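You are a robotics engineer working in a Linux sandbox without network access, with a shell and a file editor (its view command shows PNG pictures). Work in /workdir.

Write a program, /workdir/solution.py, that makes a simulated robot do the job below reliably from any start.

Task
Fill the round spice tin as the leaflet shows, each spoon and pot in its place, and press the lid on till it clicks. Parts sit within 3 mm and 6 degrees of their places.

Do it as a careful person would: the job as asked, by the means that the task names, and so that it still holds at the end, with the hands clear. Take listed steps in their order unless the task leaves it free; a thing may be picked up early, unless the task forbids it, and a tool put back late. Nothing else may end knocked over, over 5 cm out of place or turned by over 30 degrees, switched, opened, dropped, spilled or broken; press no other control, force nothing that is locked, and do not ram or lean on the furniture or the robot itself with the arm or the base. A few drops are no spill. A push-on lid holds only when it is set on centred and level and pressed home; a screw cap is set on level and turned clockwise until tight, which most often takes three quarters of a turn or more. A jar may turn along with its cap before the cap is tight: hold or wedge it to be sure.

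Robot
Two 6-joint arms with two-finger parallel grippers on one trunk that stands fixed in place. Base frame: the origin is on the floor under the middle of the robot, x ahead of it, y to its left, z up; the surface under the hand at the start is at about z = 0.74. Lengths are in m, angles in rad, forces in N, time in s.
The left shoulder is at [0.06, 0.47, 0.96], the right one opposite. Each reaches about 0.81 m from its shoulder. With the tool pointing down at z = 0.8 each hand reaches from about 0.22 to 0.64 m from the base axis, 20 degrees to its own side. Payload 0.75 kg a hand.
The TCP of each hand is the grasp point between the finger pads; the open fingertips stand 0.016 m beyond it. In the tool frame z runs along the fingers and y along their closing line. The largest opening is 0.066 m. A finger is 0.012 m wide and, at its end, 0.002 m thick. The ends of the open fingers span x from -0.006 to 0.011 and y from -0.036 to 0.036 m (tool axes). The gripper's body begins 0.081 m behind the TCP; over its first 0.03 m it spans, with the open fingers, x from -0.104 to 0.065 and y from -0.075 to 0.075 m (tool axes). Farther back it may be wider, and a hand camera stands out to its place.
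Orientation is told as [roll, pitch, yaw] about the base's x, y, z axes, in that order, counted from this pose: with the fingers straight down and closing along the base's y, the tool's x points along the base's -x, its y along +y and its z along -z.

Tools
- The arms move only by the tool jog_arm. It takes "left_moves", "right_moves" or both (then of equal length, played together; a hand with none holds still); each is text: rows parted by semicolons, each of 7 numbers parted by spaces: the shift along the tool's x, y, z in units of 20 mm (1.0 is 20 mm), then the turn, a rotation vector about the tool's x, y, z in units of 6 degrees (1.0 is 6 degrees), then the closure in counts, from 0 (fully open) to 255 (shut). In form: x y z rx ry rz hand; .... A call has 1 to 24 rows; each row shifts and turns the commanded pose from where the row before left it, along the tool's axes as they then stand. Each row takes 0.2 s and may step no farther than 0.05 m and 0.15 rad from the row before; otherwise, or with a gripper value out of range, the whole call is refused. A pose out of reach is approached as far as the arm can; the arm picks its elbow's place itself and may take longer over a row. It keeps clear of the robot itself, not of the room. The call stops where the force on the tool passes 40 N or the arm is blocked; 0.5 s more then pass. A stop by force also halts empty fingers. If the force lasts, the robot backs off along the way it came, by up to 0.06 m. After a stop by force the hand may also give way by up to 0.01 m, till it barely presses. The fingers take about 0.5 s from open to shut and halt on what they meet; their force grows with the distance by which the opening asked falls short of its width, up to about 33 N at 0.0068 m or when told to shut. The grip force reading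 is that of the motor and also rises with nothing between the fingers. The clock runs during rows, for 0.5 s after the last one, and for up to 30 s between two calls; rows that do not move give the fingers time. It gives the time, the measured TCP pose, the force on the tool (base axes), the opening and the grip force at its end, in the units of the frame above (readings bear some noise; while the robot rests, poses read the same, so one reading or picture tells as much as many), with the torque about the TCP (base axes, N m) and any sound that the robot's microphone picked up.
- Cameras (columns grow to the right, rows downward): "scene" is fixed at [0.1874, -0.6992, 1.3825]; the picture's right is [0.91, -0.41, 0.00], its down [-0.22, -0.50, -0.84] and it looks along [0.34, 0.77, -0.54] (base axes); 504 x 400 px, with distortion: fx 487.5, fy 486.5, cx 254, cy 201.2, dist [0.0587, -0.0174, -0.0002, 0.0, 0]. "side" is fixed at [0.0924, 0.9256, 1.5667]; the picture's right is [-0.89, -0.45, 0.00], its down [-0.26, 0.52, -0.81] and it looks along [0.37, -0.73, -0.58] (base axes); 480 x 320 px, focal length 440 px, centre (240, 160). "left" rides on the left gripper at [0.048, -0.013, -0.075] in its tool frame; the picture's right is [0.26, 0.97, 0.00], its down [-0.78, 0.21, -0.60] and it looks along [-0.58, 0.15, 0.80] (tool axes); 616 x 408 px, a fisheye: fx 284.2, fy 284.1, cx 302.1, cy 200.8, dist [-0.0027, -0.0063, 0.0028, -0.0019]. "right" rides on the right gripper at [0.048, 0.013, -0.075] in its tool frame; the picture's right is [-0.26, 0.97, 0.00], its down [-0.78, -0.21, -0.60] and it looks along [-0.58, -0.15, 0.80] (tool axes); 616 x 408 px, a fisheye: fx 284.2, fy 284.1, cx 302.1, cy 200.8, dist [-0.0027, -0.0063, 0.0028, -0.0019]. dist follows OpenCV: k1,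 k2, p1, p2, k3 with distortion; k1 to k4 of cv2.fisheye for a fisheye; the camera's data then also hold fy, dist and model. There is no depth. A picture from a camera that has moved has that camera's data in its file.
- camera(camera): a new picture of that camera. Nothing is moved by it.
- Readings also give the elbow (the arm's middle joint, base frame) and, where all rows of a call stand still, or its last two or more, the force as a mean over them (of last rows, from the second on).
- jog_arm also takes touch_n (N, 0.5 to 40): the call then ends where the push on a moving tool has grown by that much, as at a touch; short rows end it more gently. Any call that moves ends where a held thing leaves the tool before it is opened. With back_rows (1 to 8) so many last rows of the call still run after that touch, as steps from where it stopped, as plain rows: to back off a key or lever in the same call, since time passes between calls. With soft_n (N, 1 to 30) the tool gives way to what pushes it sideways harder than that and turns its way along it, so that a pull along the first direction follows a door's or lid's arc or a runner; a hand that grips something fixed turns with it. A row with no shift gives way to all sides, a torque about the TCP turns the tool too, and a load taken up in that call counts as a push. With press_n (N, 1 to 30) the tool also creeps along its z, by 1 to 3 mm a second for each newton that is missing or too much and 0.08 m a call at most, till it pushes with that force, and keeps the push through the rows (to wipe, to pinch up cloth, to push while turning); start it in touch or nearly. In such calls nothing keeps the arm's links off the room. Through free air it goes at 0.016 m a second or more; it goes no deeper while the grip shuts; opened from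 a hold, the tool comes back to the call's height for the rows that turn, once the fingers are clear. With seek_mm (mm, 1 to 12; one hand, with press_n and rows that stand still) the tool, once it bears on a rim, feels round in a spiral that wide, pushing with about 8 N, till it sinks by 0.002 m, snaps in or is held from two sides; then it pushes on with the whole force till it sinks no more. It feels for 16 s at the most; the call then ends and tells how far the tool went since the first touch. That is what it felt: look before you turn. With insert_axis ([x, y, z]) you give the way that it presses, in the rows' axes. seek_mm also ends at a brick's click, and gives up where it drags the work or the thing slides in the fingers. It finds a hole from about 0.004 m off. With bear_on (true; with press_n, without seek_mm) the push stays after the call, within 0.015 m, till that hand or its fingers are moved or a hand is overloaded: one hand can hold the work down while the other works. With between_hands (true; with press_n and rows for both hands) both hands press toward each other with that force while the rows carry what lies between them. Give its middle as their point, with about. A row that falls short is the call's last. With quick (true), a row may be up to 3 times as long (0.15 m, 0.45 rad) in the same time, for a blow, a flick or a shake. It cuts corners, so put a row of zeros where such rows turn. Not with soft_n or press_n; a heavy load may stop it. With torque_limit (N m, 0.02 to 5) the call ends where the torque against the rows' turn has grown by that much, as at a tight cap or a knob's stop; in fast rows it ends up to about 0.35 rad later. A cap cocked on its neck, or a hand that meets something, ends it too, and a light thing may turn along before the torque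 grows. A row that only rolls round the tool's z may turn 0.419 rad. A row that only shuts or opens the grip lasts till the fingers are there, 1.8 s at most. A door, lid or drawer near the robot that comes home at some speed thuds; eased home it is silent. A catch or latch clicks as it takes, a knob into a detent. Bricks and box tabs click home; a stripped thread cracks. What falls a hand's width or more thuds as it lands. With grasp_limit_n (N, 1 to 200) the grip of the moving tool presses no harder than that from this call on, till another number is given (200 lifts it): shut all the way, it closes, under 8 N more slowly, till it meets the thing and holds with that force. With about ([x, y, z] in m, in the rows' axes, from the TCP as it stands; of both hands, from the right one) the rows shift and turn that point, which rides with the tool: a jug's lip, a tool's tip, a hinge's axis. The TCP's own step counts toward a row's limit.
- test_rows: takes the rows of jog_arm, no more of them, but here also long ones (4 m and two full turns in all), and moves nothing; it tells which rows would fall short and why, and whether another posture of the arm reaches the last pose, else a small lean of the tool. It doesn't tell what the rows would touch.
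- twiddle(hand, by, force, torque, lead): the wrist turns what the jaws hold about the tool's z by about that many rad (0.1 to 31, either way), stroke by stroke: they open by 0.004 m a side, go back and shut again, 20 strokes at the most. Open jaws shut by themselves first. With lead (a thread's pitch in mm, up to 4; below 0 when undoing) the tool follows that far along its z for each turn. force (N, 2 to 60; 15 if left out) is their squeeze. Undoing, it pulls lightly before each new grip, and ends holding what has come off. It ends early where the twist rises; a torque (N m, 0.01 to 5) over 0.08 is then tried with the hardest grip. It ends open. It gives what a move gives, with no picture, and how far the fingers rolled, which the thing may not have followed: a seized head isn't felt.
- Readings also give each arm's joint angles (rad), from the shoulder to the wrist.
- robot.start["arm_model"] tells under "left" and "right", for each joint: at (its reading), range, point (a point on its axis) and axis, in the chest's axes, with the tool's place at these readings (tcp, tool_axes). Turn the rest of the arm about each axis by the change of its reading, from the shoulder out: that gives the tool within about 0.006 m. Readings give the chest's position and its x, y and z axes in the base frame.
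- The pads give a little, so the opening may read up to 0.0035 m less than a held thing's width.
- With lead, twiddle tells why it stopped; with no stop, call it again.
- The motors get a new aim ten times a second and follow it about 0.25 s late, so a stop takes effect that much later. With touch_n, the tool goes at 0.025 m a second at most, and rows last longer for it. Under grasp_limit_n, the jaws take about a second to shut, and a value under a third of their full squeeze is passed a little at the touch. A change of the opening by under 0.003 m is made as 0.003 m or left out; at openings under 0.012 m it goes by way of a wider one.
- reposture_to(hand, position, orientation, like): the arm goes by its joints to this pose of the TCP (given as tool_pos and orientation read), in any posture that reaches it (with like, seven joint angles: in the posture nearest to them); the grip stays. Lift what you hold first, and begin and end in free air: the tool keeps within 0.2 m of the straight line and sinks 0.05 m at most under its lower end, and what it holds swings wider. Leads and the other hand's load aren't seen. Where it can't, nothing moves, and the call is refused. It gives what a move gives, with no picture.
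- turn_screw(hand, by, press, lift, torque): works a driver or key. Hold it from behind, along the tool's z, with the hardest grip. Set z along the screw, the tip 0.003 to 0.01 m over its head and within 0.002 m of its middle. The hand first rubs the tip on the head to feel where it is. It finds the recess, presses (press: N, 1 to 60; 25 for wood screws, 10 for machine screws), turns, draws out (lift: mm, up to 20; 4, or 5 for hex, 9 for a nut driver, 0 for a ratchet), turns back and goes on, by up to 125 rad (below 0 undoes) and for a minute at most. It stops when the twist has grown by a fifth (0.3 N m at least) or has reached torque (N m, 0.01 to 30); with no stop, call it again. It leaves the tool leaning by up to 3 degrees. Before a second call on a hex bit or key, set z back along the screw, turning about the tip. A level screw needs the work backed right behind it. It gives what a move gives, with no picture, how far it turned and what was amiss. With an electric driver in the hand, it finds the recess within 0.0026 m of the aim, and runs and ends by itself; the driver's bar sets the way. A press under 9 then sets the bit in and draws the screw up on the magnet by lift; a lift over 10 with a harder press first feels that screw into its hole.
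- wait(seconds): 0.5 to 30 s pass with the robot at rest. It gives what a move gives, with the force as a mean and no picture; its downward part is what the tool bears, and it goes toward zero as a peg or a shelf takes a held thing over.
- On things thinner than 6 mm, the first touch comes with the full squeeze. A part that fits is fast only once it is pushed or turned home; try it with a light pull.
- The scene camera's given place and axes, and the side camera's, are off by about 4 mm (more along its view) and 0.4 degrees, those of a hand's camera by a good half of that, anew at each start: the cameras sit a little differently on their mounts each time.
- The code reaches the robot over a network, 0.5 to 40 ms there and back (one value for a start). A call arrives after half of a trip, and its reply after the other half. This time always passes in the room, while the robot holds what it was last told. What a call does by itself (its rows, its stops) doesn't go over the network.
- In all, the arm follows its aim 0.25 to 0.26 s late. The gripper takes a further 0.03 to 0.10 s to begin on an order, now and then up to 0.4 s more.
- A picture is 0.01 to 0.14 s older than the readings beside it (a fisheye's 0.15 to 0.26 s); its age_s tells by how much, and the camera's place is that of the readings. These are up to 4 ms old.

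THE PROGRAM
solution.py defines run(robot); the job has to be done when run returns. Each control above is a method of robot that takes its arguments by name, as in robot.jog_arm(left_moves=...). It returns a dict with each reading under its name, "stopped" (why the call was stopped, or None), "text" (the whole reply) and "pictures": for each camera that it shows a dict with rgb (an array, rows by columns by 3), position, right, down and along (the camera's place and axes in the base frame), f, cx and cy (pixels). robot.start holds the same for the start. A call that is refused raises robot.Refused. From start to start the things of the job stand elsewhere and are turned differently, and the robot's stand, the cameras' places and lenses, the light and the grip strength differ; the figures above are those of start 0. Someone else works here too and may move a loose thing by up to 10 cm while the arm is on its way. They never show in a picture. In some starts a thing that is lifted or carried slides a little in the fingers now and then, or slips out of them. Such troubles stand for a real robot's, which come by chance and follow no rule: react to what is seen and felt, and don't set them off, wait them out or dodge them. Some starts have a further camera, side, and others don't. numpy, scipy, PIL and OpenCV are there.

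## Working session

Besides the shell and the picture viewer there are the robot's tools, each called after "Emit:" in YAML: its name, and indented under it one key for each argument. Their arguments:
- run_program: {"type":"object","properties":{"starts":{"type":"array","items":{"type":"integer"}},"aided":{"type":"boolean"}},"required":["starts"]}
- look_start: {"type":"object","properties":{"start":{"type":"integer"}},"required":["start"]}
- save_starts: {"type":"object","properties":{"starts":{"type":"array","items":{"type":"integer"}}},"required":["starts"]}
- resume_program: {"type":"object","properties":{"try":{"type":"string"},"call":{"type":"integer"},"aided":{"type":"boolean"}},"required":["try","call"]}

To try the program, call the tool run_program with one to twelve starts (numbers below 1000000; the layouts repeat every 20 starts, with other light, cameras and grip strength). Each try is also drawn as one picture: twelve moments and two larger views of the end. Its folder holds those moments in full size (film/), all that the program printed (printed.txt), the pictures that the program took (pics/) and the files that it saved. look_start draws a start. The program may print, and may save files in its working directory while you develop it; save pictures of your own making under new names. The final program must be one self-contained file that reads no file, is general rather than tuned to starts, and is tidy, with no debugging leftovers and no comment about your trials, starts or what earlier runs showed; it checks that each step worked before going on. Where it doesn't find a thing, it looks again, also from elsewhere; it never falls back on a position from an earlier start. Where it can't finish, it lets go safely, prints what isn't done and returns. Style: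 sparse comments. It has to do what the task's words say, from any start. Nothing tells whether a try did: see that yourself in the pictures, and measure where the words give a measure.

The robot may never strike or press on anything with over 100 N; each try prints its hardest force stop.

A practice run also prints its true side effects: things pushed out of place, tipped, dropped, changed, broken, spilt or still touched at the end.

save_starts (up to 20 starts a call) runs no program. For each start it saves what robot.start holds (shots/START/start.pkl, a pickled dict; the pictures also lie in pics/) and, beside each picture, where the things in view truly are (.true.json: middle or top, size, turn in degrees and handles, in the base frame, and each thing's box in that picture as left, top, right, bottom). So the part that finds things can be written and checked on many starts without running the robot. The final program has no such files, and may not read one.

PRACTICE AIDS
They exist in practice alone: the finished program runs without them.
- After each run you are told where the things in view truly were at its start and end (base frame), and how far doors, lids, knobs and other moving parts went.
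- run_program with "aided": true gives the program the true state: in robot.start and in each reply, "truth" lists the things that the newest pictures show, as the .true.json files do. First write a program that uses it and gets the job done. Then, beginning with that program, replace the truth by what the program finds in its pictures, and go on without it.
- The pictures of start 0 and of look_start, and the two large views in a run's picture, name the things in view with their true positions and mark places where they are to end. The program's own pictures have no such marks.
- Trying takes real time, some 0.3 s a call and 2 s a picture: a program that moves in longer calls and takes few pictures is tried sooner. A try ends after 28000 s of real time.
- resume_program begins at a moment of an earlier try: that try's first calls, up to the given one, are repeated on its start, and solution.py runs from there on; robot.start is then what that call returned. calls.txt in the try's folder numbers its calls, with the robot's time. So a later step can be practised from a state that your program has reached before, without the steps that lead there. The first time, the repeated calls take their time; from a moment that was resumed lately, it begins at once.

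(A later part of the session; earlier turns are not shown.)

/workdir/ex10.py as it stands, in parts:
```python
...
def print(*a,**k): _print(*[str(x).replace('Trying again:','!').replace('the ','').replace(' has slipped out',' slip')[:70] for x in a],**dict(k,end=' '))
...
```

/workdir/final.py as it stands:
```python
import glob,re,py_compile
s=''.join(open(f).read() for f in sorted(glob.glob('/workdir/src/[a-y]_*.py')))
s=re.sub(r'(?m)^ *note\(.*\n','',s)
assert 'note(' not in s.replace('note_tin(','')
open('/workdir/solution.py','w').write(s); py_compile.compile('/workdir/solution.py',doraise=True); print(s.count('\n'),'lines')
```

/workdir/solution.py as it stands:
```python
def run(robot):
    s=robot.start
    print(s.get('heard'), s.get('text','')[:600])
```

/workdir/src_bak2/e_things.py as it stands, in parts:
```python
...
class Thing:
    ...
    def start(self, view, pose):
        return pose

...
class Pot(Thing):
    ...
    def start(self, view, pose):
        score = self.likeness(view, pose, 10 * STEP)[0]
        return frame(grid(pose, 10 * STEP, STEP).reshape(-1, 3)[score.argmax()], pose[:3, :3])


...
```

```bash
cd /workdir && python3 final.py && wc -l solution.py && cat src/g_job.py
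```

```text
1971 lines
1971 solution.py


# ---------------------------------------------------------------- the job

FREE_HEIGHT, CLEAR_HEIGHT, HOVER = TABLE + 0.21, TABLE + 0.085, 0.045
# Calibration views: azimuth from the shoulder's bearing, tilt, distance, bearing in the picture (degrees, m).
SIGHTS = [(0, 0, 0.21, 18), (0, 30, 0.2, 18), (45, 28, 0.22, 15), (75, 0, 0.24, 26), (0, -15, 0.22, 20), (0, 10, 0.33, 28),
          (-75, 0, 0.24, 26), (-45, 28, 0.22, 15), (0, 42, 0.22, 15), (-30, 8, 0.27, 33), (30, 8, 0.27, 33),
          (35, 50, 0.21, 8), (-35, 50, 0.21, 8)]
# Spots that a survey looks at, for the left hand and mirrored for the right.
SURVEY = [(0.34, 0.13), (0.36, -0.04), (0.52, -0.02), (0.5, 0.13), (0.67, 0.11)]
# Where a thing is offered to its place, one try after the other: ahead of the fingers and to their left.
ENTRY_OFFSETS = np.array([(0, 0), (0, 0), (-2, 0), (2, 0), (-0.5, 1.8), (-0.5, -1.8), (-3.5, 0), (3.5, 0)]) * 1e-3


def parking(arm):
    side = np.sign(arm.shoulder[1])
    return hand_pose([0.33, 0.33 * side, TABLE + 0.3], -0.5 * side)


class Job:
    """load is the thing in the working hand, held its pose in that tool's frame, source the hand's pose where it was taken."""

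    def __init__(self, robot):
        self.robot = robot
        self.left, self.right = self.arms = [Arm(robot, name) for name in ("left", "right")]
        self.things = leaflet()
        self.lid = self.things[-1]
        self.tin, self.rest, self.ground, self.shunned = None, [], [], []
        self.surveys, self.rest_drawn = 0, False
        self.working = self.watching = None
        self.load = self.held = self.source = None

    # moving

    def travel(self, arm, T):
        way = [arm.raised(U, FREE_HEIGHT) for U in (arm.pose, T) if U[2, 3] < FREE_HEIGHT - 0.02]
        arm.swing(*way, T)

    def park(self, arm):
        self.travel(arm, parking(arm))
        self.working = None

    def go(self, arm, T):
        if self.working not in (None, arm):
            self.park(self.working)
        self.working = arm
        self.travel(arm, T)

    def watch(self, point):
        """Brings the idle hand's camera to bear on the point, if it can."""
        idle = self.left if self.working is self.right else self.right
        T = best_watch(idle, self.working, self.tin, point)
        if T is not None:
            self.watching = idle
            idle.swing(T)

    def end_watch(self):
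        if self.watching:
            self.watching.swing(parking(self.watching))
            self.watching = None

    def look_at(self, arm, point, distance=0.27, aside=0.0, tilt=0.0):
        """A view of the point, or None."""
        T = arm.viewpoint(point, aside, tilt, distance)
        if T is None:
            return None
        self.go(arm, T)
        return arm.look()

    # seeing

    def search_tin(self):
        for x, y in ((0.42, -0.1), (0.35, -0.24), (0.42, 0.05), (0.58, -0.15)):
            point = np.array([x, y, TABLE])
            view = self.look_at(self.right, point, 0.33)
            fit = view and find_tin(view, point)
            if fit:
                return upright(np.r_[fit.pose[:2, 3], TABLE], yaw_of(fit.pose))
        raise Trouble("the tin was not found")

    def sights(self, arm, tin):
        """Views of the empty tin from all round, each with its fit."""
        middle, views = tin[:3, 3] + RING_HEIGHT * UP, []
        for azimuth, tilt, distance, bearing in SIGHTS:
            T = arm.viewpoint(middle, rad(azimuth), rad(tilt), distance, rad(bearing))
            if T is not None:
                arm.swing(T) if views else self.go(arm, T)
                views.append(arm.look())
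        if len(views) < 4:
            raise Trouble("the tin is out of the %s hand's sight" % arm.name)
        arm.mount, sights = fit_mount(views), []
        for view in views:
            view.mount = arm.mount
            fit = find_tin(view, middle, 0.16)
            note('cal', h=arm.name, v=view, T=fit and fit.pose, w=fit and fit.weight, share=fit and fit.share)
            if fit:
                fit.pose = turned_like(fit.pose, tin)
                sights.append((arm, view, fit))
        if len(sights) < 4:
            raise Trouble("the %s hand had too few views of the tin" % arm.name)
        arm.white = np.median([floor_colour(view, fit.pose) for _, view, fit in sights], 0)
        return sights

    def calibrate(self):
        """Learns each arm's reading errors from views of the empty tin, which must stand still meanwhile."""
        tin = self.search_tin()
        sights = self.sights(self.right, tin) + self.sights(self.left, tin)
        _, first_view, first = sights[0]
        self.go(self.right, first_view.tool)
        last = find_tin(self.right.look(), tin[:3, 3], 0.16)
        note('msg', text='tin again %s' % (last and (1e3 * (last.pose - first.pose)[:3, 3]).round(1)))
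        if not last or norm((last.pose - first.pose)[:2, 3]) > 0.005:
            raise Trouble("the tin was moved")
        tin = fit_errors(self.arms, sights, tin)
        tints = np.nanmedian([socket_tints(view, fit.pose) for _, view, fit in sights], 0)
        self.tin = sixth_turn(tin, np.minimum(tints, np.roll(tints, -1)).argmax())
        self.ground += list(circle(self.tin[:3, 3], TIN_RADIUS, 16)[0])
        note('calib', tin=self.tin, misses=np.zeros((1,6)), tints=tints, errors=[a.errors for a in self.arms])

    def survey(self):
        """Finds everything that is not yet in its place, each time from a little elsewhere."""
        views, offset = [], 0.025 * (self.surveys > 0) * heading(2.4 * self.surveys) + (TABLE + 0.04) * UP
        self.surveys += 1
        for arm in sorted(self.arms, key=lambda arm: arm is not self.working):
            views += [self.look_at(arm, offset + [x, y * np.sign(arm.shoulder[1]), 0]) for x, y in SURVEY]
        views = [view for view in views if view]
        note('survey', views=views)
        self.locate(views)

    def locate(self, views):
        """First as things standing on the table; what had gone missing is also sought in any other pose."""
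        loose = [thing for thing in self.things if not self.placed(thing)]
        missing = [thing for thing in loose if thing.pose is None and thing.round]
        for kind in (Spoon, Pot, Lid):
            things = [thing for thing in loose if isinstance(thing, kind)]
            if things:
                apart = TIN_RADIUS + 0.8 * max(solid[2] for solid in kind.solids)
                spots = [(score, T) for score, T in spots_of(things[0], views, 21) if norm((T - self.tin)[:2, 3]) > apart]
                for thing, pose in zip(things, kind.assign(things, spots, views)):
                    thing.pose, thing.seated, thing.relayed = pose, False, False
        feet = [spoon.pose[:3, 3] * [1, 1, 0] + TABLE * UP for spoon in loose if not spoon.round and spoon.pose is not None]
        if len(feet) == 2 and norm(feet[0] - feet[1]) < 0.08:
            self.rest = feet
        for thing in loose:
            if self.surveys > 1 and (thing.pose is None or thing in missing):
                thing.pose = thing.search([self.screened(view, thing) for view in views], self.tin)
            if thing.pose is not None:
                self.ground += list(circle(apply(thing.pose, thing.middle), thing.solids[0][2] + 0.005, 16)[0])
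        note('found', poses={t.name + str(i): t.pose for i, t in enumerate(self.things)})

    @property
    def filled(self):
        return [pot.ring for pot in self.things if isinstance(pot, Pot) and pot.seated]

    def filled_outline(self, eye):
        """The edges of the tin and of the pots in it."""
        edges = tin_outline(eye, self.filled) + socket_outline(eye)
        for pot in self.things:
            if pot.seated and isinstance(pot, Pot):
                T = inv(self.tin) @ pot.pose
                cap = pot.outline(T)(eye)[:2]
                edges += [(apply(T, points), along @ T[:3, :3].T, response) for points, along, response in cap]
        return edges

    def screened(self, view, but=None):
        """The view, told what stands in the way."""
        if self.load:
            self.load.pose = self.working.pose @ self.held
        view.screens = [thing.screen for thing in self.things if thing.pose is not None and thing is not but]
        return view

    def fit_tin(self, view):
        """Two fits: of all that is seen of the tin and its pots, and from there of the tin's own edges."""
        spread = [0.003, 0.003, 0.002, 0.01, 0.01, 0.02]
        whole = Fit([self.screened(view)], self.filled_outline, self.tin, spread, (8, 5, 3, 2, 2))
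        own = Fit([view], lambda eye: tin_outline(eye, self.filled), whole.pose, [0.0003] * 3 + [0.002] * 3, (2,))
        note('tin', v=view, T=own.pose, share=own.share, count=own.count, whole=whole.count, ws=whole.share)
        return whole, own

    def see_tin(self, view):
        """The tin as this view has it."""
        whole, own = self.fit_tin(view)
        if whole.seen < 30:
            return self.tin
        if whole.share < 0.3 and (own.share < 0.4 or own.count < 10):
            raise Trouble("the tin is not where it was")
        self.note_tin(own.pose)
        return own.pose

    def note_tin(self, T):
        """The tin stands here, and what is in it has gone along."""
        T = upright(np.r_[T[:2, 3], TABLE], yaw_of(T))
        for thing in self.things:
            if thing.pose is not None and thing is not self.load and norm((thing.pose - self.tin)[:2, 3]) < TIN_RADIUS:
                thing.pose = T @ inv(self.tin) @ thing.pose
        self.tin = T

    def refind_tin(self, arm):
        last = self.tin
        for offset in (0, *0.13 * heading(arm.bearing(last[:3, 3]) + rad([90, -90, 180])), *0.07 * heading(rad([0, 120, 240]))):
            view, fits = self.look_at(arm, last[:3, 3] + offset, 0.3), []
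            for T in [last] + tin_spots(view, last[:3, 3], 0.26, yaw_of(last), self.filled) if view else []:
                self.note_tin(T)
                fits.append(self.fit_tin(view))
            fits = [(whole.count, own.pose) for whole, own in fits if max(whole.share, own.share) > 0.42 and whole.count > 100]
            if fits:
                self.note_tin(max(fits, key=lambda fit: fit[0])[1])
                self.ground += list(circle(self.tin[:3, 3], TIN_RADIUS, 16)[0])
                return
        self.note_tin(last)
        raise Trouble("the tin was not found")

    def sight_of_tin(self, arm, T):
        """T steepened and drawn back until the camera has half of the tin in view."""
        ahead = heading(azimuth_of(T))
        steep = hand_pose(T[:3, 3], azimuth_of(T), min(tilt_of(T), rad(38)))
        to_tin = self.tin[:3, 3] + RING_HEIGHT * UP - (steep @ arm.mount)[:3, 3]
        back = max(-to_tin[2] * np.tan(tilt_of(steep)) - to_tin @ ahead, 0)
        return max((shifted(steep, -d * ahead) for d in back + np.array([0, -0.02, 0.02, -0.04, 0.04, 0.07])),
                   key=lambda U: min(arm.slack(U), 0.03))

    def aligned(self, views, thing):
        """The tin's pose in the first view. The other views are made to agree with it, and all are screened for the thing."""
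        tins = [self.see_tin(view) for view in views]
        for view, tin in zip(views, tins):
            self.screened(view, thing).tool = tins[0] @ inv(tin) @ view.tool
        self.note_tin(tins[0])
        return tins[0]

    def see_loose(self, views, thing):
        """Updates the pose of a thing that is to be picked up."""
        fit = thing.fit([self.screened(view, thing) for view in views], thing.pose)
        if not fit:
            thing.pose = None
            raise Trouble("the %s is not where it was" % thing.name)
        thing.pose = fit.pose

    def see_seated(self, views, thing):
        """Updates the pose of a thing in its place, and whether it sits well. Returns whether it was seen."""
        tin = self.aligned(views, thing)
        fit = thing.fit(views, upright((tin @ thing.place)[:3, 3], yaw_of(thing.pose)), seated=True)
        if fit:
            thing.pose = fit.pose
        thing.seated = bool(fit) and thing.sits(tin)
        return bool(fit)

    def see_held(self, free=True):
        """Updates how the load lies in the hand. Returns the tin's pose."""
        views = [arm.look() for arm in (self.working, self.watching) if arm]
        self.check_grip()
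        tin = self.aligned(views, self.load)
        fit = self.load.fit_held(views, views[0].tool @ self.held, free)
        if fit:
            self.held = inv(views[0].tool) @ fit.pose
        elif free:
            name = self.load.name
            if self.load.round:
                self.set_down(self.source)
            raise Trouble("the %s was not seen in the hand" % name)
        return tin

    def inspect(self, things):
        """Sees from three sides whether these things sit in their places."""
        point = np.mean([apply(self.tin @ thing.place, thing.grip_point) for thing in things], 0)
        arm = min(self.arms, key=lambda arm: norm(point - arm.shoulder))
        views = [self.look_at(arm, point, 0.165 + 0.005 * len(things), aside, rad(10)) for aside in rad([-60, 60, 0])]
        views = [view for view in reversed(views) if view]
        if not views:
            raise Trouble("the tin is out of reach")
        for thing in things:
            if not self.see_seated(views, thing):
                thing.pose = None
                raise Trouble("the %s is not in its place" % thing.name)

    # handling

    def placed(self, thing):
        return thing.pose is not None and thing is not self.load and norm((self.tin @ thing.place - thing.pose)[:3, 3]) < 0.008

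    def scene(self, *but):
        return Scene(self.tin, [thing for thing in self.things if thing not in but], self.rest, self.ground, self.shunned)

    def holds(self):
        """Whether the load is still in the hand; if not, its place is unknown."""
        if self.load and self.working.opening < self.load.thickness - 0.007:
            self.load.pose, self.load = None, None
        return self.load is not None

    def check_grip(self):
        name = self.load.name
        if not self.holds():
            raise Trouble("the %s has slipped out" % name)

    def close_on(self, thing, plan, see, force=200, height=0.003):
        """Grips the thing, whose pose see(views, thing) keeps up to date."""
        def aim(rise):
            return frame(apply(thing.pose, plan.point) + rise * UP, plan.start[:3, :3]) @ frame(-plan.pad)

        arm = plan.arm
        arm.closure = closure_for(plan.width + GAPE)
        self.shunned.append(plan.start)
        self.go(arm, aim(HOVER))
        above = arm.look()
        see([above], thing)
        arm.settle(aim(0.035), plan.pad, within=0.001, height=0.004, turn=rad(2))
        arm.slide(apply(thing.pose, plan.point)[2] - apply(arm.pose, plan.pad)[2], plan.pad, 0.06)
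        see([arm.look()] + [above] * (not thing.round), thing)
        arm.settle(aim(0), plan.pad, within=0.001, height=height, turn=rad(4))
        if not thing.round and not stands(thing.pose):
            arm.slide(-0.003, plan.pad, learn=False)
        arm.grip(0, rows=5 if force > 8 else 12, grasp_limit_n=force)
        thing.seated = False
        held = inv(arm.pose) @ thing.gripped(arm.pose, arm.opening)
        note('gripped', name=thing.name, opening=arm.opening, held=held)
        if not thing.thickness - 0.007 < arm.opening < plan.width + 0.005:
            raise Trouble("the %s was not gripped" % thing.name)
        self.shunned.pop()
        self.load, self.source = thing, arm.pose
        self.held = shifted(held, [0, -apply(held, plan.point)[1], 0])

    def let_go(self):
        """Opens and rises."""
        arm, thing = self.working, self.load
        thing.pose = arm.pose @ self.held
        arm.grip(max(thing.release, arm.opening + 0.008), rows=4)
        self.load = None
        arm.slide(0.035, thing.pad, 0.06)

    def draw_rest(self, other):
        """Where the other spoon is hard to reach, draws their rest a little nearer, once, by the spoon in the hand."""
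        arm, apart = self.working, (self.load.pose - other.pose)[:3, 3] * [1, 1, 0]
        plan = best_grip(self.arms, self.scene(self.load, other), other, self.tin @ other.place)
        if not self.rest_drawn and norm(apart) < 0.08 and (not plan or plan.merit < -8.5):
            self.rest_drawn = True
            arm.slide(0.005, self.held[:3, 3])
            arm.move(shifted(arm.pose, 0.03 * unit(apart)), speed=0.03)
            self.source, other.pose = shifted(self.source, 0.03 * unit(apart)), shifted(other.pose, 0.03 * unit(apart))
            self.rest = [post + 0.03 * unit(apart) for post in self.rest]
            note('msg', text='drew the rest')

    def put(self):
        """Takes the load to its place, lets go and sees whether it sits."""
        arm, thing = self.working, self.load
        turn = best_turn(arm, self.scene(thing), thing, self.held, self.tin @ thing.place)
        if turn is None:
            self.shunned.append(self.source)
            if norm((arm.pose - self.source)[:3, 3]) < 0.015:
                self.let_go()
            raise Trouble("the %s's place is out of reach" % thing.name)
        place = thing.place @ upright(np.zeros(3), turn)
        usual = self.tin @ place @ inv(self.held)

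        def aim(height, offset=(0, 0)):
            return hand_for(arm, self.held, shifted(tin @ place, rot(azimuth_of(usual) * UP) @ [*offset, height]), usual)

        def height():
            return (arm.pose @ self.held)[2, 3] - (tin @ place)[2, 3]

        def slide_to(level, speed=0.04, learn=True):
            arm.slide(level - height(), self.held[:3, 3], speed, learn)

        arm.slide(0.025, self.held[:3, 3], 0.06)
        over = arm.raised(usual, CLEAR_HEIGHT + thing.grip_height + 0.025 * (thing is self.lid))
        arm.swing(*carry_path(arm, arm.pose, self.sight_of_tin(arm, over), over[2, 3]))
        tin = self.see_held() if thing.round else self.see_tin(arm.look())
        arm.swing(arm.raised(aim(0), over[2, 3]))
        arm.move(aim(thing.entry + 0.02, (0.003, 0)), speed=0.08)
        if not thing.round:
            self.watch(apply(tin @ place, thing.entry * UP))
        for offset in ENTRY_OFFSETS:
            tin = self.see_held()
            arm.settle(aim(thing.entry + 0.018, offset), self.held[:3, 3], within=0.001, height=0.004, turn=rad(1.5))
            slide_to(thing.entry + 0.006)
            arm.settle(aim(thing.entry + 0.006, offset), self.held[:3, 3], within=0.0006, height=0.003, turn=rad(5))
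            slide_to(max(thing.entry - 0.01, thing.drop), 0.025, False)
            tin = self.see_held(free=False)
            mouth = apply(inv(tin @ place) @ arm.pose @ self.held, (thing.entry - height()) * UP)
            note('down', name=thing.name, miss=np.r_[mouth[:2], height()], lean=lean_of(arm.pose @ self.held))
            if height() < thing.entry - 0.006 and norm(mouth[:2]) < 0.0055:
                break
            slide_to(thing.entry + 0.02, learn=False)
        else:
            self.shunned.append(usual)
            if thing.round:
                self.set_down(self.source)
            raise Trouble("the %s did not go in" % thing.name)
        if height() > thing.drop + 0.002:
            slide_to(thing.drop, 0.025, False)
        self.end_watch()
        self.let_go()
        if isinstance(thing, Pot):
            self.see_seated([arm.look()], thing)
        if not thing.seated:
            self.inspect([thing])

    def stand_up(self, plan, foot):
        """Turns the hand about the foot of the spoon in it till that stands upright."""
        arm = plan.arm
        stem = unit(apply(arm.pose @ self.held, plan.point) - foot)
        note('msg', text='stem %s' % (deg(stem[:2]).round(1),))
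        goal = frame(foot, rot(np.cross(stem, UP))) @ frame(-foot) @ arm.pose
        if not arm.adrift:
            arm.settle(goal, apply(inv(arm.pose), foot), within=0.0012, height=0.002, turn=rad(1.8))

    def square_up(self, spoon):
        """Turns a spoon in its socket by pinching its bowl, and rights it."""
        yaw = yaw_of(spoon.pose) + np.clip(wrap(yaw_of(self.tin) - yaw_of(spoon.pose)), -rad(40), rad(40))
        plan = best_pinch(self.arms, self.scene(spoon), spoon, upright((self.tin @ spoon.place)[:3, 3], yaw))
        if not plan:
            raise Trouble("no grip was found to turn the spoon")
        self.close_on(spoon, plan, self.see_seated, force=5, height=0.0015)
        self.stand_up(plan, (self.tin @ spoon.place)[:3, 3])
        self.let_go()
        self.inspect([spoon])

    def take_spoon(self, spoon, plan):
        """Turns the spoon to face the fingers first and holds it upright, since a canted one carries its rest along."""
        foot = None
        if abs(spoon.spin(azimuth_of(plan.start) - yaw_of(spoon.pose))) > rad(15):
            self.close_on(spoon, plan, self.see_loose, force=5)
            foot = apply(spoon.pose, plan.point) - plan.point
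            self.let_go()
        self.close_on(spoon, plan, self.see_loose)
        if foot is not None:
            self.stand_up(plan, foot)
        for other in self.things[:2]:
            if other is not spoon and other.pose is not None and stands(other.pose) and not self.placed(other):
                self.draw_rest(other)

    def relay(self, thing, plan):
        """Moves a thing to where it is easier to put in its place from."""
        self.close_on(thing, plan, self.see_loose)
        self.shunned.append(plan.end)
        self.set_down(plan.end)
        if thing.round:
            thing.pose = thing.laid_flat(thing.pose)
        else:
            self.survey()
        thing.relayed = True

    def fetch(self, thing, hemmed=()):
        """Picks the thing up, or brings it nearer to that. If it is hemmed in, the nearest pot is cleared away first."""
        if thing.pose is None:
            raise Trouble("the %s was not found" % thing.name)
        scene, pot, fallen = self.scene(thing), isinstance(thing, Pot), not stands(thing.pose)
        plan = None if pot and fallen else best_grip(self.arms, scene, thing, self.tin @ thing.place)
        awkward = not plan or (pot or fallen) and not thing.relayed and (hemmed or plan.merit < (-4.5 if pot else -12))
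        detour = (best_relay if pot else best_prop)(self.arms, scene, thing) if awkward and thing is not self.lid else None
        if detour:
            self.relay(thing, detour)
        elif not plan:
            hemmed += (thing,)
            spot = apply(hemmed[0].pose, hemmed[0].middle)
            apart = {other: norm(apply(other.pose, other.middle) - spot) for other in self.things
                     if isinstance(other, Pot) and other.pose is not None and not other.seated and other not in hemmed}
            if min(apart.values(), default=1) > 0.16:
                raise Trouble("no grip was found for the %s" % hemmed[0].name)
            self.fetch(min(apart, key=apart.get), hemmed)
        elif thing.round or fallen:
            self.close_on(thing, plan, self.see_loose)
        else:
            self.take_spoon(thing, plan)

    def press_lid(self):
        """Presses the knob with the shut fingertips till the lid snaps home."""
        def aim(arm, height):
            top = apply(self.lid.pose, (KNOB_HEIGHT + height) * UP)
            return hand_pose(top, arm.bearing(top)) @ frame(-FINGERTIP)

        arm = max(self.arms, key=lambda arm: min(arm.slack(aim(arm, 0)), 0.15) + 0.01 * (arm is self.working))
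        arm.closure = closure_for(MAX_OPENING)
        self.go(arm, aim(arm, 0.04))
        self.lid.seated = False
        if not self.see_seated([arm.look()], self.lid):
            raise Trouble("the lid is not where it was")
        arm.grip(0, rows=4)
        arm.settle(aim(arm, 0.025), FINGERTIP, within=0.0015, height=0.005, turn=rad(3))
        arm.slide(aim(arm, 0.005)[2, 3] - arm.pose[2, 3], FINGERTIP)
        arm.press(lambda: self.snapped)
        arm.press(lambda: False, arm.reply[arm.name + "_force"][2] + 3)
        arm.send([arm.joints_of(shifted(arm.read, 0.035 * UP))] * 2)
        self.lid.seated = self.snapped

    def set_down(self, T):
        """Carries the load to where the hand has this pose, and lets go."""
        arm, foot = self.working, self.held[:3, 3]
        height = max(arm.pose[2, 3], CLEAR_HEIGHT + 0.04)
        arm.slide(min(height - arm.pose[2, 3], 0.025), foot, 0.06)
        arm.swing(*carry_path(arm, arm.pose, T, height))
        arm.move(shifted(T, 0.035 * UP), speed=0.08)
        arm.settle(shifted(T, 0.03 * UP), foot, within=0.0015, height=0.004, turn=rad(3))
        arm.slide(T[2, 3] + 0.001 - arm.pose[2, 3], foot, learn=False)
        self.check_grip()
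        self.let_go()

    def come_clear(self):
        """Takes the hands up from whatever they are at."""
        self.end_watch()
        arm = self.working
        if arm:
            arm.take(self.robot.wait(seconds=1.5))
            if not self.holds() and arm.closure == closure_for(0) and arm.opening > 0.002:
                arm.grip(arm.opening + 0.012, rows=4)
            if arm.pose[2, 3] < CLEAR_HEIGHT + 0.02:
                arm.slide(0.04, np.zeros(3), learn=False)

    def recover(self, give_up_load):
        self.come_clear()
        if self.holds() and give_up_load:
            self.set_down(self.source)
        if not self.load:
            for arm in self.arms:
                arm.closure = closure_for(MAX_OPENING)
        if self.tin is not None:
            self.refind_tin(self.working if self.load else self.right)
            if not self.load:
                self.survey()

    # the whole

    @property
    def snapped(self):
        return any(word in arm.sounds for arm in self.arms for word in ("snap", "click"))

    def pending(self):
        """The first thing of the leaflet that still needs work; a spoon that stays askew in its socket is left so."""
        return next((thing for thing in self.things
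                     if not thing.seated and (thing.round or thing.tries < 14 or not self.placed(thing))), None)

    def covered(self):
        return self.lid.pose is None or norm((self.lid.pose - self.tin)[:2, 3]) < 1.9 * TIN_RADIUS

    def advance(self):
        """The next step of the leaflet, or a correction."""
        if self.tin is None:
            self.calibrate()
            return self.survey()
        if self.pending() is self.lid and not self.load and not self.covered():
            self.inspect(self.things[:-1])
        thing = self.load or self.pending()
        if thing is None:
            return self.press_lid()
        thing.tries += 1
        if not thing.round and self.placed(thing):
            self.square_up(thing)
        elif not self.load:
            self.fetch(thing)
        if self.load:
            self.put()
        note('say', text=thing.name[:2] + '-+'[int(thing.seated)])

    def work(self):
        for arm in self.arms:
            self.park(arm)
        troubles, in_a_row = 0, 0
        for _ in range(90):
            if self.snapped or troubles > 30 or in_a_row > 6 or max(thing.tries for thing in self.things) > 16:
                break
            try:
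                if in_a_row:
                    self.recover(in_a_row > 2)
                self.advance()
                in_a_row = 0
            except (Trouble, self.robot.Refused) as trouble:
                print("Trying again:", trouble)
                note('msg', text=str(trouble))
                troubles, in_a_row = troubles + 1, in_a_row + 1

    def leave(self):
        """Lets go of any load where it was taken, and takes the hands away."""
        for step in (self.come_clear,
                     lambda: self.holds() and self.set_down(self.source),
                     lambda: self.working and self.park(self.working)):
            try:
                step()
            except (Trouble, self.robot.Refused) as trouble:
                print("While leaving:", trouble)

    def report(self):
        undone = ["the %s is not in its place" % thing.name for thing in self.things if not thing.seated]
        undone += ["the lid is not pressed home"] * (not self.snapped)
        print("Not done: " + "; ".join(undone) if undone else "The tin is filled and its lid has clicked home.")
```

```bash
cd /workdir && cat src/b_arm.py; cat src/y_run.py; cat runs/037_start114/calls.txt | sed -n 640,680p; cat runs/037_start114/printed.txt
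```

```text
# ---------------------------------------------------------------- one arm

MAX_OPENING, TOE_IN, FINGERTIP = 0.066, rad(6.5), np.array([0.0047, 0, 0.0153])
# A running joint trails its aim by a droop plus or minus its friction, rad; the shoulder's grow with the arm's lever.
DROOP = np.array([0, -22, -5, 0, -1, 0]) * 1e-3
FRICTION = np.array([3, 18, 8, 3, 3.5, 4]) * 1e-3
# Spread of the reading errors: base shift and turn, joint offsets, sag, tool shift and turn.
ERROR_SPREAD = np.r_[[0.008] * 3, [0.012] * 3, [0.04] * 6, [0.01] * 3, [0.002] * 3, [0.005] * 3]


class Arm:
    """Poses are true ones (readings corrected by the error model) unless named 'read'."""

    def __init__(self, robot, name):
        self.robot, self.name = robot, name
        start = robot.start
        model = start["arm_model"][name]
        points = np.array(model["point"])
        upper = points[3] - points[1]
        self.shoulder = points[1] + start["chest position"]
        self.upper, self.fore = norm(upper), norm(points[5] - points[3])
        self.wrist = norm(model["tcp"] - points[5])
        self.bend = np.arctan2(norm(upper[:2]), upper[2]) - model["at"][1]
        self.sign = np.sign(model["axis"][0][2])
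        self.limits = np.delete(model["range"], 2, 0).T
        self.errors = np.zeros(len(ERROR_SPREAD))
        self.trims, self.way = np.zeros((2, 6)), np.ones(6)
        self.closure, self.sounds = 0, ""
        self.take(start)
        self.command, self.adrift = self.read, True
        self.given_mount = inv(self.read) @ camera_pose(start["pictures"][name])
        self.mount, self.white = self.given_mount, None

    def take(self, reply):
        self.reply = reply
        self.sounds += str(reply.get("heard", ""))
        roll, pitch, yaw = reply[self.name + "_orientation"]
        R = rot([0, 0, yaw]) @ rot([0, pitch, 0]) @ rot([roll, 0, 0]) @ DOWNWARD
        self.read = frame(reply[self.name + "_tool_pos"], R)
        self.q = self.joints_of(self.read)
        self.opening = reply[self.name + "_opening"]

    def links(self, q):
        """Elbow, wrist centre and tool pose of the ideal arm."""
        s = self.sign
        out = heading(s * q[0])
        a, b = q[1] + self.bend, q[1] + q[2]
        elbow = self.shoulder + self.upper * (np.sin(a) * out + np.cos(a) * UP)
        wrist = elbow + self.fore * (np.sin(b) * out + np.cos(b) * UP)
        R = rot([0, 0, s * q[0]]) @ rot([0, b, 0]) @ rot([0, 0, s * q[3]]) @ rot([0, q[4], 0]) @ rot([0, 0, s * q[5]])
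        return elbow, wrist, frame(wrist + self.wrist * R[:, 2], R)

    def joints_of(self, T):
        """Elbow-up joints of the ideal arm; past full stretch the elbow angle runs on below its range."""
        s = self.sign
        d = T[:3, 3] - self.wrist * T[:3, 2] - self.shoulder
        azimuth, reach = np.arctan2(d[1], d[0]), norm(d)
        c = (reach ** 2 - self.upper ** 2 - self.fore ** 2) / (2 * self.upper * self.fore)
        flex = np.arccos(np.clip(c, -1, 1))
        q1 = np.arctan2(norm(d[:2]), d[2]) - self.bend
        q1 -= np.arctan2(self.fore * np.sin(flex), self.upper + self.fore * np.cos(flex))
        M = (rot([0, 0, azimuth]) @ rot([0, q1 + flex + self.bend, 0])).T @ T[:3, :3]
        return np.array([s * azimuth, q1, flex + self.bend - 10 * max(c - 1, 0), s * np.arctan2(M[1, 2], M[0, 2]),
                         np.arccos(np.clip(M[2, 2], -1, 1)), s * np.arctan2(M[2, 1], -M[2, 0])])

    def joint_errors(self, q, e):
        a, b = np.sin(q[1] + self.bend), np.sin(q[1] + q[2])
        c = np.sin(q[1] + q[2] + q[4])
        return e[6:12] + np.array([0, e[12] * (a + b - 1.5), e[13] * (b - 1), 0, e[14] * c, 0])

    @staticmethod
    def end_errors(e):
        return nudged(np.eye(4), e[:6]), nudged(np.eye(4), e[15:])

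    def pose_at(self, q, errors=None):
        e = self.errors if errors is None else errors
        base, tool = self.end_errors(e)
        pivot = frame(self.shoulder)
        return pivot @ base @ inv(pivot) @ self.links(q + self.joint_errors(q, e))[2] @ tool

    def joints_for(self, T):
        base, tool = self.end_errors(self.errors)
        pivot = frame(self.shoulder)
        q = self.joints_of(pivot @ inv(base) @ inv(pivot) @ T @ inv(tool))
        return q - self.joint_errors(q - self.joint_errors(q, self.errors), self.errors)

    @property
    def pose(self):
        return self.pose_at(self.q)

    def slack(self, T):
        """How far (rad) the arm stays from a joint's end, from full stretch, from a straight wrist and from the trunk."""
        q = self.joints_for(T)
        room = np.minimum(q - self.limits[0], self.limits[1] - q)
        trunk = min(5 * (norm(T[:2, 3] - self.wrist * T[:2, 2]) - 0.21), 1.23 - q[0])
        wrist = min((q[4] - 0.12) / 2, 2.2 - abs(q[3]))
        return min(room[1] - 0.012, room[[0, 2, 4, 5]].min() - 0.1, (q[2] - self.bend - 0.36) / 4, wrist, trunk)

    def send(self, aims, **options):
        """Plays the joint aims, a row each."""
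        rows = []
        for q in aims:
            q = np.clip(q, self.limits[0] + 0.003, self.limits[1] - 0.003)
            q[2] = max(q[2], self.bend + 0.05)
            step = gap(self.command, self.links(q)[2])
            parts = int(max(norm(step[:3]) / 0.048, norm(step[3:]) / 0.145)) + 1
            for _ in range(parts):
                back = self.command[:3, :3].T
                values = np.r_[back @ step[:3] / 0.02, back @ step[3:] / rad(6)] / parts
                rows.append(" ".join("%.5f" % v for v in values) + " %d" % self.closure)
                self.command = nudged(self.command, step / parts)
        for i in range(0, len(rows), 24):
            self.take(self.robot.jog_arm(**{self.name + "_moves": ";".join(rows[i:i + 24])}, **options))
            if self.reply["stopped"] or "out of reach" in self.reply["text"]:
                self.command, self.adrift = self.read, True
                raise Trouble("the %s arm was stopped: %s" % (self.name, self.reply["stopped"] or "out of reach"))

    def lead(self, q):
        lever = np.sin(q[1] + self.bend) + np.sin(q[1] + q[2]) + 0.4 * np.sin(q[1] + q[2] + q[4])
        return (DROOP + self.way * FRICTION) * [1, 0.2 + 0.55 * lever, 1, 1, 1, 1] + np.where(self.way > 0, *self.trims)

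    def run_joints(self, path, learn=True, **options):
        """Follows the path, leading each joint by its friction; joints that need not move keep their aim."""
        aim, before, aims = self.joints_of(self.command), self.q, []
        moved = np.zeros(6, bool)
        for after in path:
            moving = np.abs(after - before) > 3e-4
            self.way = np.where(moving, np.sign(after - before), self.way)
            if not aims and len(path) > 2:
                aims.append(np.where(moving, before + self.lead(before), aim))
            aim, before = np.where(moving, after + self.lead(after), aim), np.where(moving, after, before)
            aims.append(aim)
            moved |= moving
        self.send(aims + [aim], **options)
        if learn and not self.adrift:
            lesson = 0.5 * moved * np.clip(path[-1] - self.q, -0.012, 0.012)
            self.trims = np.clip(self.trims + lesson * [self.way > 0, self.way < 0], -0.012, 0.012)

    def move(self, *poses, speed=0.15, learn=True):
        """Straight lines through the poses."""
        path, here = [], self.pose
        for T in poses:
            if self.slack(T) < -0.03:
                raise Trouble("a pose is out of the %s arm's reach" % self.name)
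            step = gap(here, T)
            turn = np.abs(self.joints_for(T) - self.joints_for(here)).max()
            n = int(max(norm(step[:3]) / (0.2 * speed), norm(step[3:]) / (0.8 * speed), turn / 0.12)) + 1
            path += [self.joints_for(nudged(here, step * s)) for s in easing(n + (n > 2))]
            here = T
        self.run_joints(np.array(path), learn)

    def swing(self, *poses):
        """By the joints through the poses, for the way through free air; the shoulder makes up for any sag on the way."""
        corners = np.array([self.q] + [self.joints_for(T) for T in poses])
        rows = np.cumsum(np.r_[0, (np.abs(np.diff(corners, axis=0)) / [0.05, 0.035, 0.07, 0.12, 0.12, 0.12]).max(1) + 0.5])
        steps = rows[-1] * easing(int(rows[-1]) + 2)
        path = np.array([np.interp(steps, rows, joint) for joint in corners.T]).T
        for q, height in zip(path, np.interp(steps, rows, [self.pose_at(q)[2, 3] for q in corners])):
            p = self.pose_at(q)[:3, 3]
            q[1] -= max(height - p[2], 0) / norm(p[:2] - self.shoulder[:2])
        self.run_joints(path)
        if self.adrift:
            self.anchor()

    def slopes(self, q, at):
        """How a frame that rides with the tool moves with each joint."""
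        here = self.pose_at(q) @ at
        return np.array([gap(here, self.pose_at(q + d) @ at) for d in np.eye(6) * 1e-4]).T * 1e4

    def settle(self, T, point, within, height, turn):
        """Brings a point that rides with the tool to where it lies at pose T, with as few joints as will do."""
        at = frame(point)
        for ease in 1.13 ** np.arange(-2, 10).clip(0):
            scale = ease * np.array([within, within, height, turn, turn, turn])
            miss = gap(self.pose @ at, T @ at) / scale
            if max(norm(miss[:2]), abs(miss[2]), norm(miss[3:])) < 1:
                return
            if self.reply[self.name + "_force"][2] > 20:
                raise Trouble("the %s hand met something" % self.name)
            J = self.slopes(self.q, at) / scale[:, None]
            for free in ([3], [4], [3, 4], [3, 4, 5], [0, 3, 4, 5], [1, 3, 4, 5], [2, 3, 4, 5], [0, 2, 3, 4, 5], list(range(6))):
                step = np.zeros(6)
                step[free] = np.linalg.lstsq(J[:, free], miss, rcond=None)[0]
                left = J @ step - miss
                if max(norm(left[:2]) / 0.6, abs(left[2]) / 0.85, norm(left[3:]) / 0.85) < 1:
                    break
            self.run_joints([self.q + step])
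        raise Trouble("the %s arm did not come to its place" % self.name)

    def slide(self, rise, point, speed=0.04, learn=True):
        """Takes the point straight up or down. Base and elbow stay stuck in their friction, which keeps the line true."""
        at, free, scale = frame(point), [1, 3, 4, 5], np.array([1, 1, 1, 60, 60, 60])
        path, start = [self.q], self.pose @ at
        for share in easing(int(abs(rise) / (0.2 * speed)) + 3):
            q = path[-1].copy()
            miss = gap(self.pose_at(q) @ at, shifted(start, share * rise * UP)) / scale
            q[free] += np.linalg.lstsq(self.slopes(q, at)[:, free] / scale[:, None], miss, rcond=None)[0]
            path.append(q)
        self.run_joints(np.array(path[1:]), learn)

    def grip(self, opening, rows=2, **options):
        """A thing that turns between the fingers may be told as lost; the opening shows whether it is."""
        self.closure = closure_for(opening)
        try:
            self.send([self.joints_of(self.command)] * rows, **options)
        except Trouble as stop:
            if "left the tool" not in str(stop):
                raise
            self.take(self.robot.wait(seconds=1))

    def press(self, until, most=34):
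        """Pushes straight down, step by step, till that holds or the force is reached."""
        for _ in range(25):
            if until() or self.reply[self.name + "_force"][2] > most:
                break
            self.send([self.joints_of(shifted(self.command, -0.003 * UP))] * 2)

    def anchor(self):
        """Makes the robot's commanded pose, which is unknown at first and after a stop, the one reckoned here."""
        R = self.command[:3, :3] @ DOWNWARD
        angles = [np.arctan2(R[2, 1], R[2, 2]), -np.arcsin(R[2, 0]), np.arctan2(R[1, 0], R[0, 0])]
        like = np.insert(self.joints_of(self.command), 2, 0)
        self.take(self.robot.reposture_to(hand=self.name, position=self.command[:3, 3].tolist(),
                                          orientation=[float(a) for a in angles], like=like.tolist()))
        self.adrift = False

    def raised(self, T, z):
        """T lifted to this height at least, and drawn in so that the arm stretches no further."""
        elbow = min(self.joints_for(T)[2], self.bend + 0.7) - 0.001
        T, inward = shifted(T, max(z - T[2, 3], 0) * UP), -heading(self.bearing(T[:3, 3]))
        ways = (shifted(T, d * inward) for d in np.arange(0, 0.1, 0.002))
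        return next((U for U in ways if self.slack(U) > 0 and self.joints_for(U)[2] > elbow), T)

    def viewpoint(self, point, aside, tilt, distance, bearing=rad(18)):
        """A pose, tilted so much or more, that shows the point at this distance and bearing from the fingers' line, or None."""
        sight = self.mount[:3, 3] * [1, 0, 1] + distance * np.array([-np.sin(bearing), 0, np.cos(bearing)])
        tilts = np.arange(tilt, rad(61) - bearing, rad(5))
        poses = (hand_pose(point, self.bearing(point) + aside, t) @ frame(-sight) for t in tilts)
        return next((T for T in poses if self.slack(T) > 0.025), None)

    def bearing(self, point):
        return np.arctan2(point[1] - self.shoulder[1], point[0] - self.shoulder[0])

    def look(self):
        self.take(self.robot.wait(seconds=0.5))
        picture = self.robot.camera(camera=self.name)["pictures"][self.name]
        q = self.joints_of(camera_pose(picture) @ inv(self.given_mount))
        return View(picture, self.pose_at(q), self.mount, self.opening, q, self.white)


def closure_for(opening):
    return int(round(255 * np.clip(1 - opening / MAX_OPENING, 0, 1)))


def easing(n):
    s = np.arange(1, n + 1) / n
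    return 0.5 * s + 0.5 * np.sin(s * np.pi / 2)


def camera_pose(picture):
    u, _, v = np.linalg.svd(np.array([picture["right"], picture["down"], picture["along"]], float).T)
    return frame(picture["position"], u @ v)


def run(robot):
    job = Job(robot)
    try:
        job.work()
    except (Trouble, robot.Refused) as trouble:
        print("Stopped:", trouble)
    finally:
        job.leave()
        job.report()
640 1090.3 s wait
641 1090.3 s camera
642 1093.4 s jog_arm
643 1095.1 s jog_arm
644 1096.1 s wait
645 1096.1 s camera
646 1097.9 s jog_arm
647 1098.8 s jog_arm
648 1099.8 s jog_arm
649 1101.5 s jog_arm
650 1102.4 s jog_arm
651 1104.3 s jog_arm
652 1105.3 s wait
653 1105.3 s camera
654 1108.3 s jog_arm
655 1110.3 s jog_arm
656 1114.6 s jog_arm
657 1115.6 s wait
658 1115.6 s camera
659 1120.9 s jog_arm
660 1122.0 s jog_arm
661 1123.0 s wait
662 1123.0 s camera
663 1127.0 s jog_arm
664 1128.0 s wait
665 1128.0 s camera
666 1130.3 s wait
667 1134.4 s jog_arm
Trying again: the coriander pot is not where it was
The tin is filled and its lid has clicked home.
```

```bash
cd /workdir && cat > solution.py <<'EOF'
def run(robot):
    print(robot.start.get("heard"))
    print(robot.start["text"])
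EOF
ls runs/037_start114; ls runs/037_start114/film | head -20
```

```text
calls.txt
film
film.png
pics
printed.txt
solution.py
00_0s.png
01_41s.png
02_85s.png
03_133s.png
04_193s.png
05_272s.png
06_377s.png
07_521s.png
08_717s.png
09_848s.png
10_991s.png
11_1134s.png
```

Emit:
resume_program:
  try: "runs/037_start114"
  call: 654

```text
start 114: the program ran to its end; ended at 1108 s after 0 calls; force stops 0; side effects: none; picture: runs/039_start114/film.png
truly, at the start (base frame, m): spice tin middle [0.386, -0.137, 0.762], turned -92.0 degrees; salt pot middle [0.405, 0.143, 0.767], turned 70.0 degrees; chilli pot middle [0.497, 0.055, 0.767], turned 92.0 degrees; turmeric pot middle [0.303, 0.116, 0.767], turned 113.0 degrees; cardamom pot middle [0.31, 0.039, 0.767], turned 90.0 degrees; cumin pot middle [0.562, 0.139, 0.767], turned 101.0 degrees; pepper pot middle [0.397, 0.034, 0.767], turned 67.0 degrees; coriander pot middle [0.485, 0.125, 0.767], turned 90.0 degrees; spice spoon middle [0.644, 0.148, 0.779], turned -79.0 degrees; spice spoon middle [0.657, 0.079, 0.779], turned -79.0 degrees; spice tin lid middle [0.642, -0.106, 0.772], turned 87.0 degrees; mister pump middle [0.409, 0.215, 0.817], turned -90.0 degrees; mister cap middle [0.33, 0.225, 0.765], turned 90.0 degrees; kulfi cone middle [0.426, -0.319, 0.764], turned -90.0 degrees; cone lid middle [0.317, -0.33, 0.75], turned 90.0 degrees; spray button middle [0.33, 0.288, 0.756], turned -90.0 degrees
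truly, at the end (base frame, m): spice tin middle [0.392, -0.14, 0.762], turned -93.0 degrees; salt pot middle [0.392, -0.139, 0.771], turned -52.0 degrees; chilli pot middle [0.388, -0.204, 0.771], turned 0.0 degrees; turmeric pot middle [0.446, -0.174, 0.771], turned -38.0 degrees; cardamom pot middle [0.449, -0.111, 0.771], turned -35.0 degrees; cumin pot middle [0.395, -0.075, 0.771], turned -19.0 degrees; pepper pot middle [0.338, -0.105, 0.771], turned 105.0 degrees; coriander pot middle [0.335, -0.169, 0.771], turned -112.0 degrees; spice spoon middle [0.351, -0.205, 0.775], turned -93.0 degrees; spice spoon middle [0.315, -0.136, 0.775], turned -93.0 degrees; spice tin lid middle [0.392, -0.14, 0.807], turned 14.0 degrees; kulfi cone middle [0.426, -0.319, 0.764], turned -90.0 degrees; cone lid middle [0.317, -0.33, 0.75], turned 90.0 degrees; cone rest middle [0.425, -0.355, 0.746], turned -90.0 degrees; mister pump middle [0.409, 0.215, 0.817], turned -90.0 degrees; mister bottle middle [0.39, 0.362, 0.81], turned -90.0 degrees
snap
time: 1108.3
left_tool_pos: [0.3269, 0.3298, 1.0451]
left_orientation: [-0.054, 0.003, -0.534]
left_force: [1.3, 0.5, -1.1]
left_mean force: [1.0, -0.43, -0.07]
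left_ft_torque: [-0.04, -0.02, -0.05]
left_opening: 0.0569
left_gripper_force: 0.0
left_joint angles: [0.449, -0.183, 0.0, 1.826, 0.054, 1.51, -0.091]
left_elbow: [0.063, 0.468, 1.2659]
right_tool_pos: [0.3898, -0.1304, 0.8332]
right_orientation: [0.073, -0.838, -1.127]
right_force: [1.8, 2.3, 1.2]
right_mean force: [1.23, 2.22, 1.81]
right_ft_torque: [-0.2, -0.05, -0.07]
right_opening: 0.0449
right_gripper_force: 0.0
right_joint angles: [1.075, 0.866, 0.0, 1.199, -0.696, 1.588, 2.346]
right_elbow: [0.1872, -0.2351, 1.1091]
right joints allow a turn about the tool's z of: [0.698, -5.411]
chest position: [-0.0001, -0.0001, 0.9601]
chest axes: [[1.0, 0.0, 0.0], [0.0, 1.0, 0.0], [0.0, 0.0, 1.0]]
heard: snap
```

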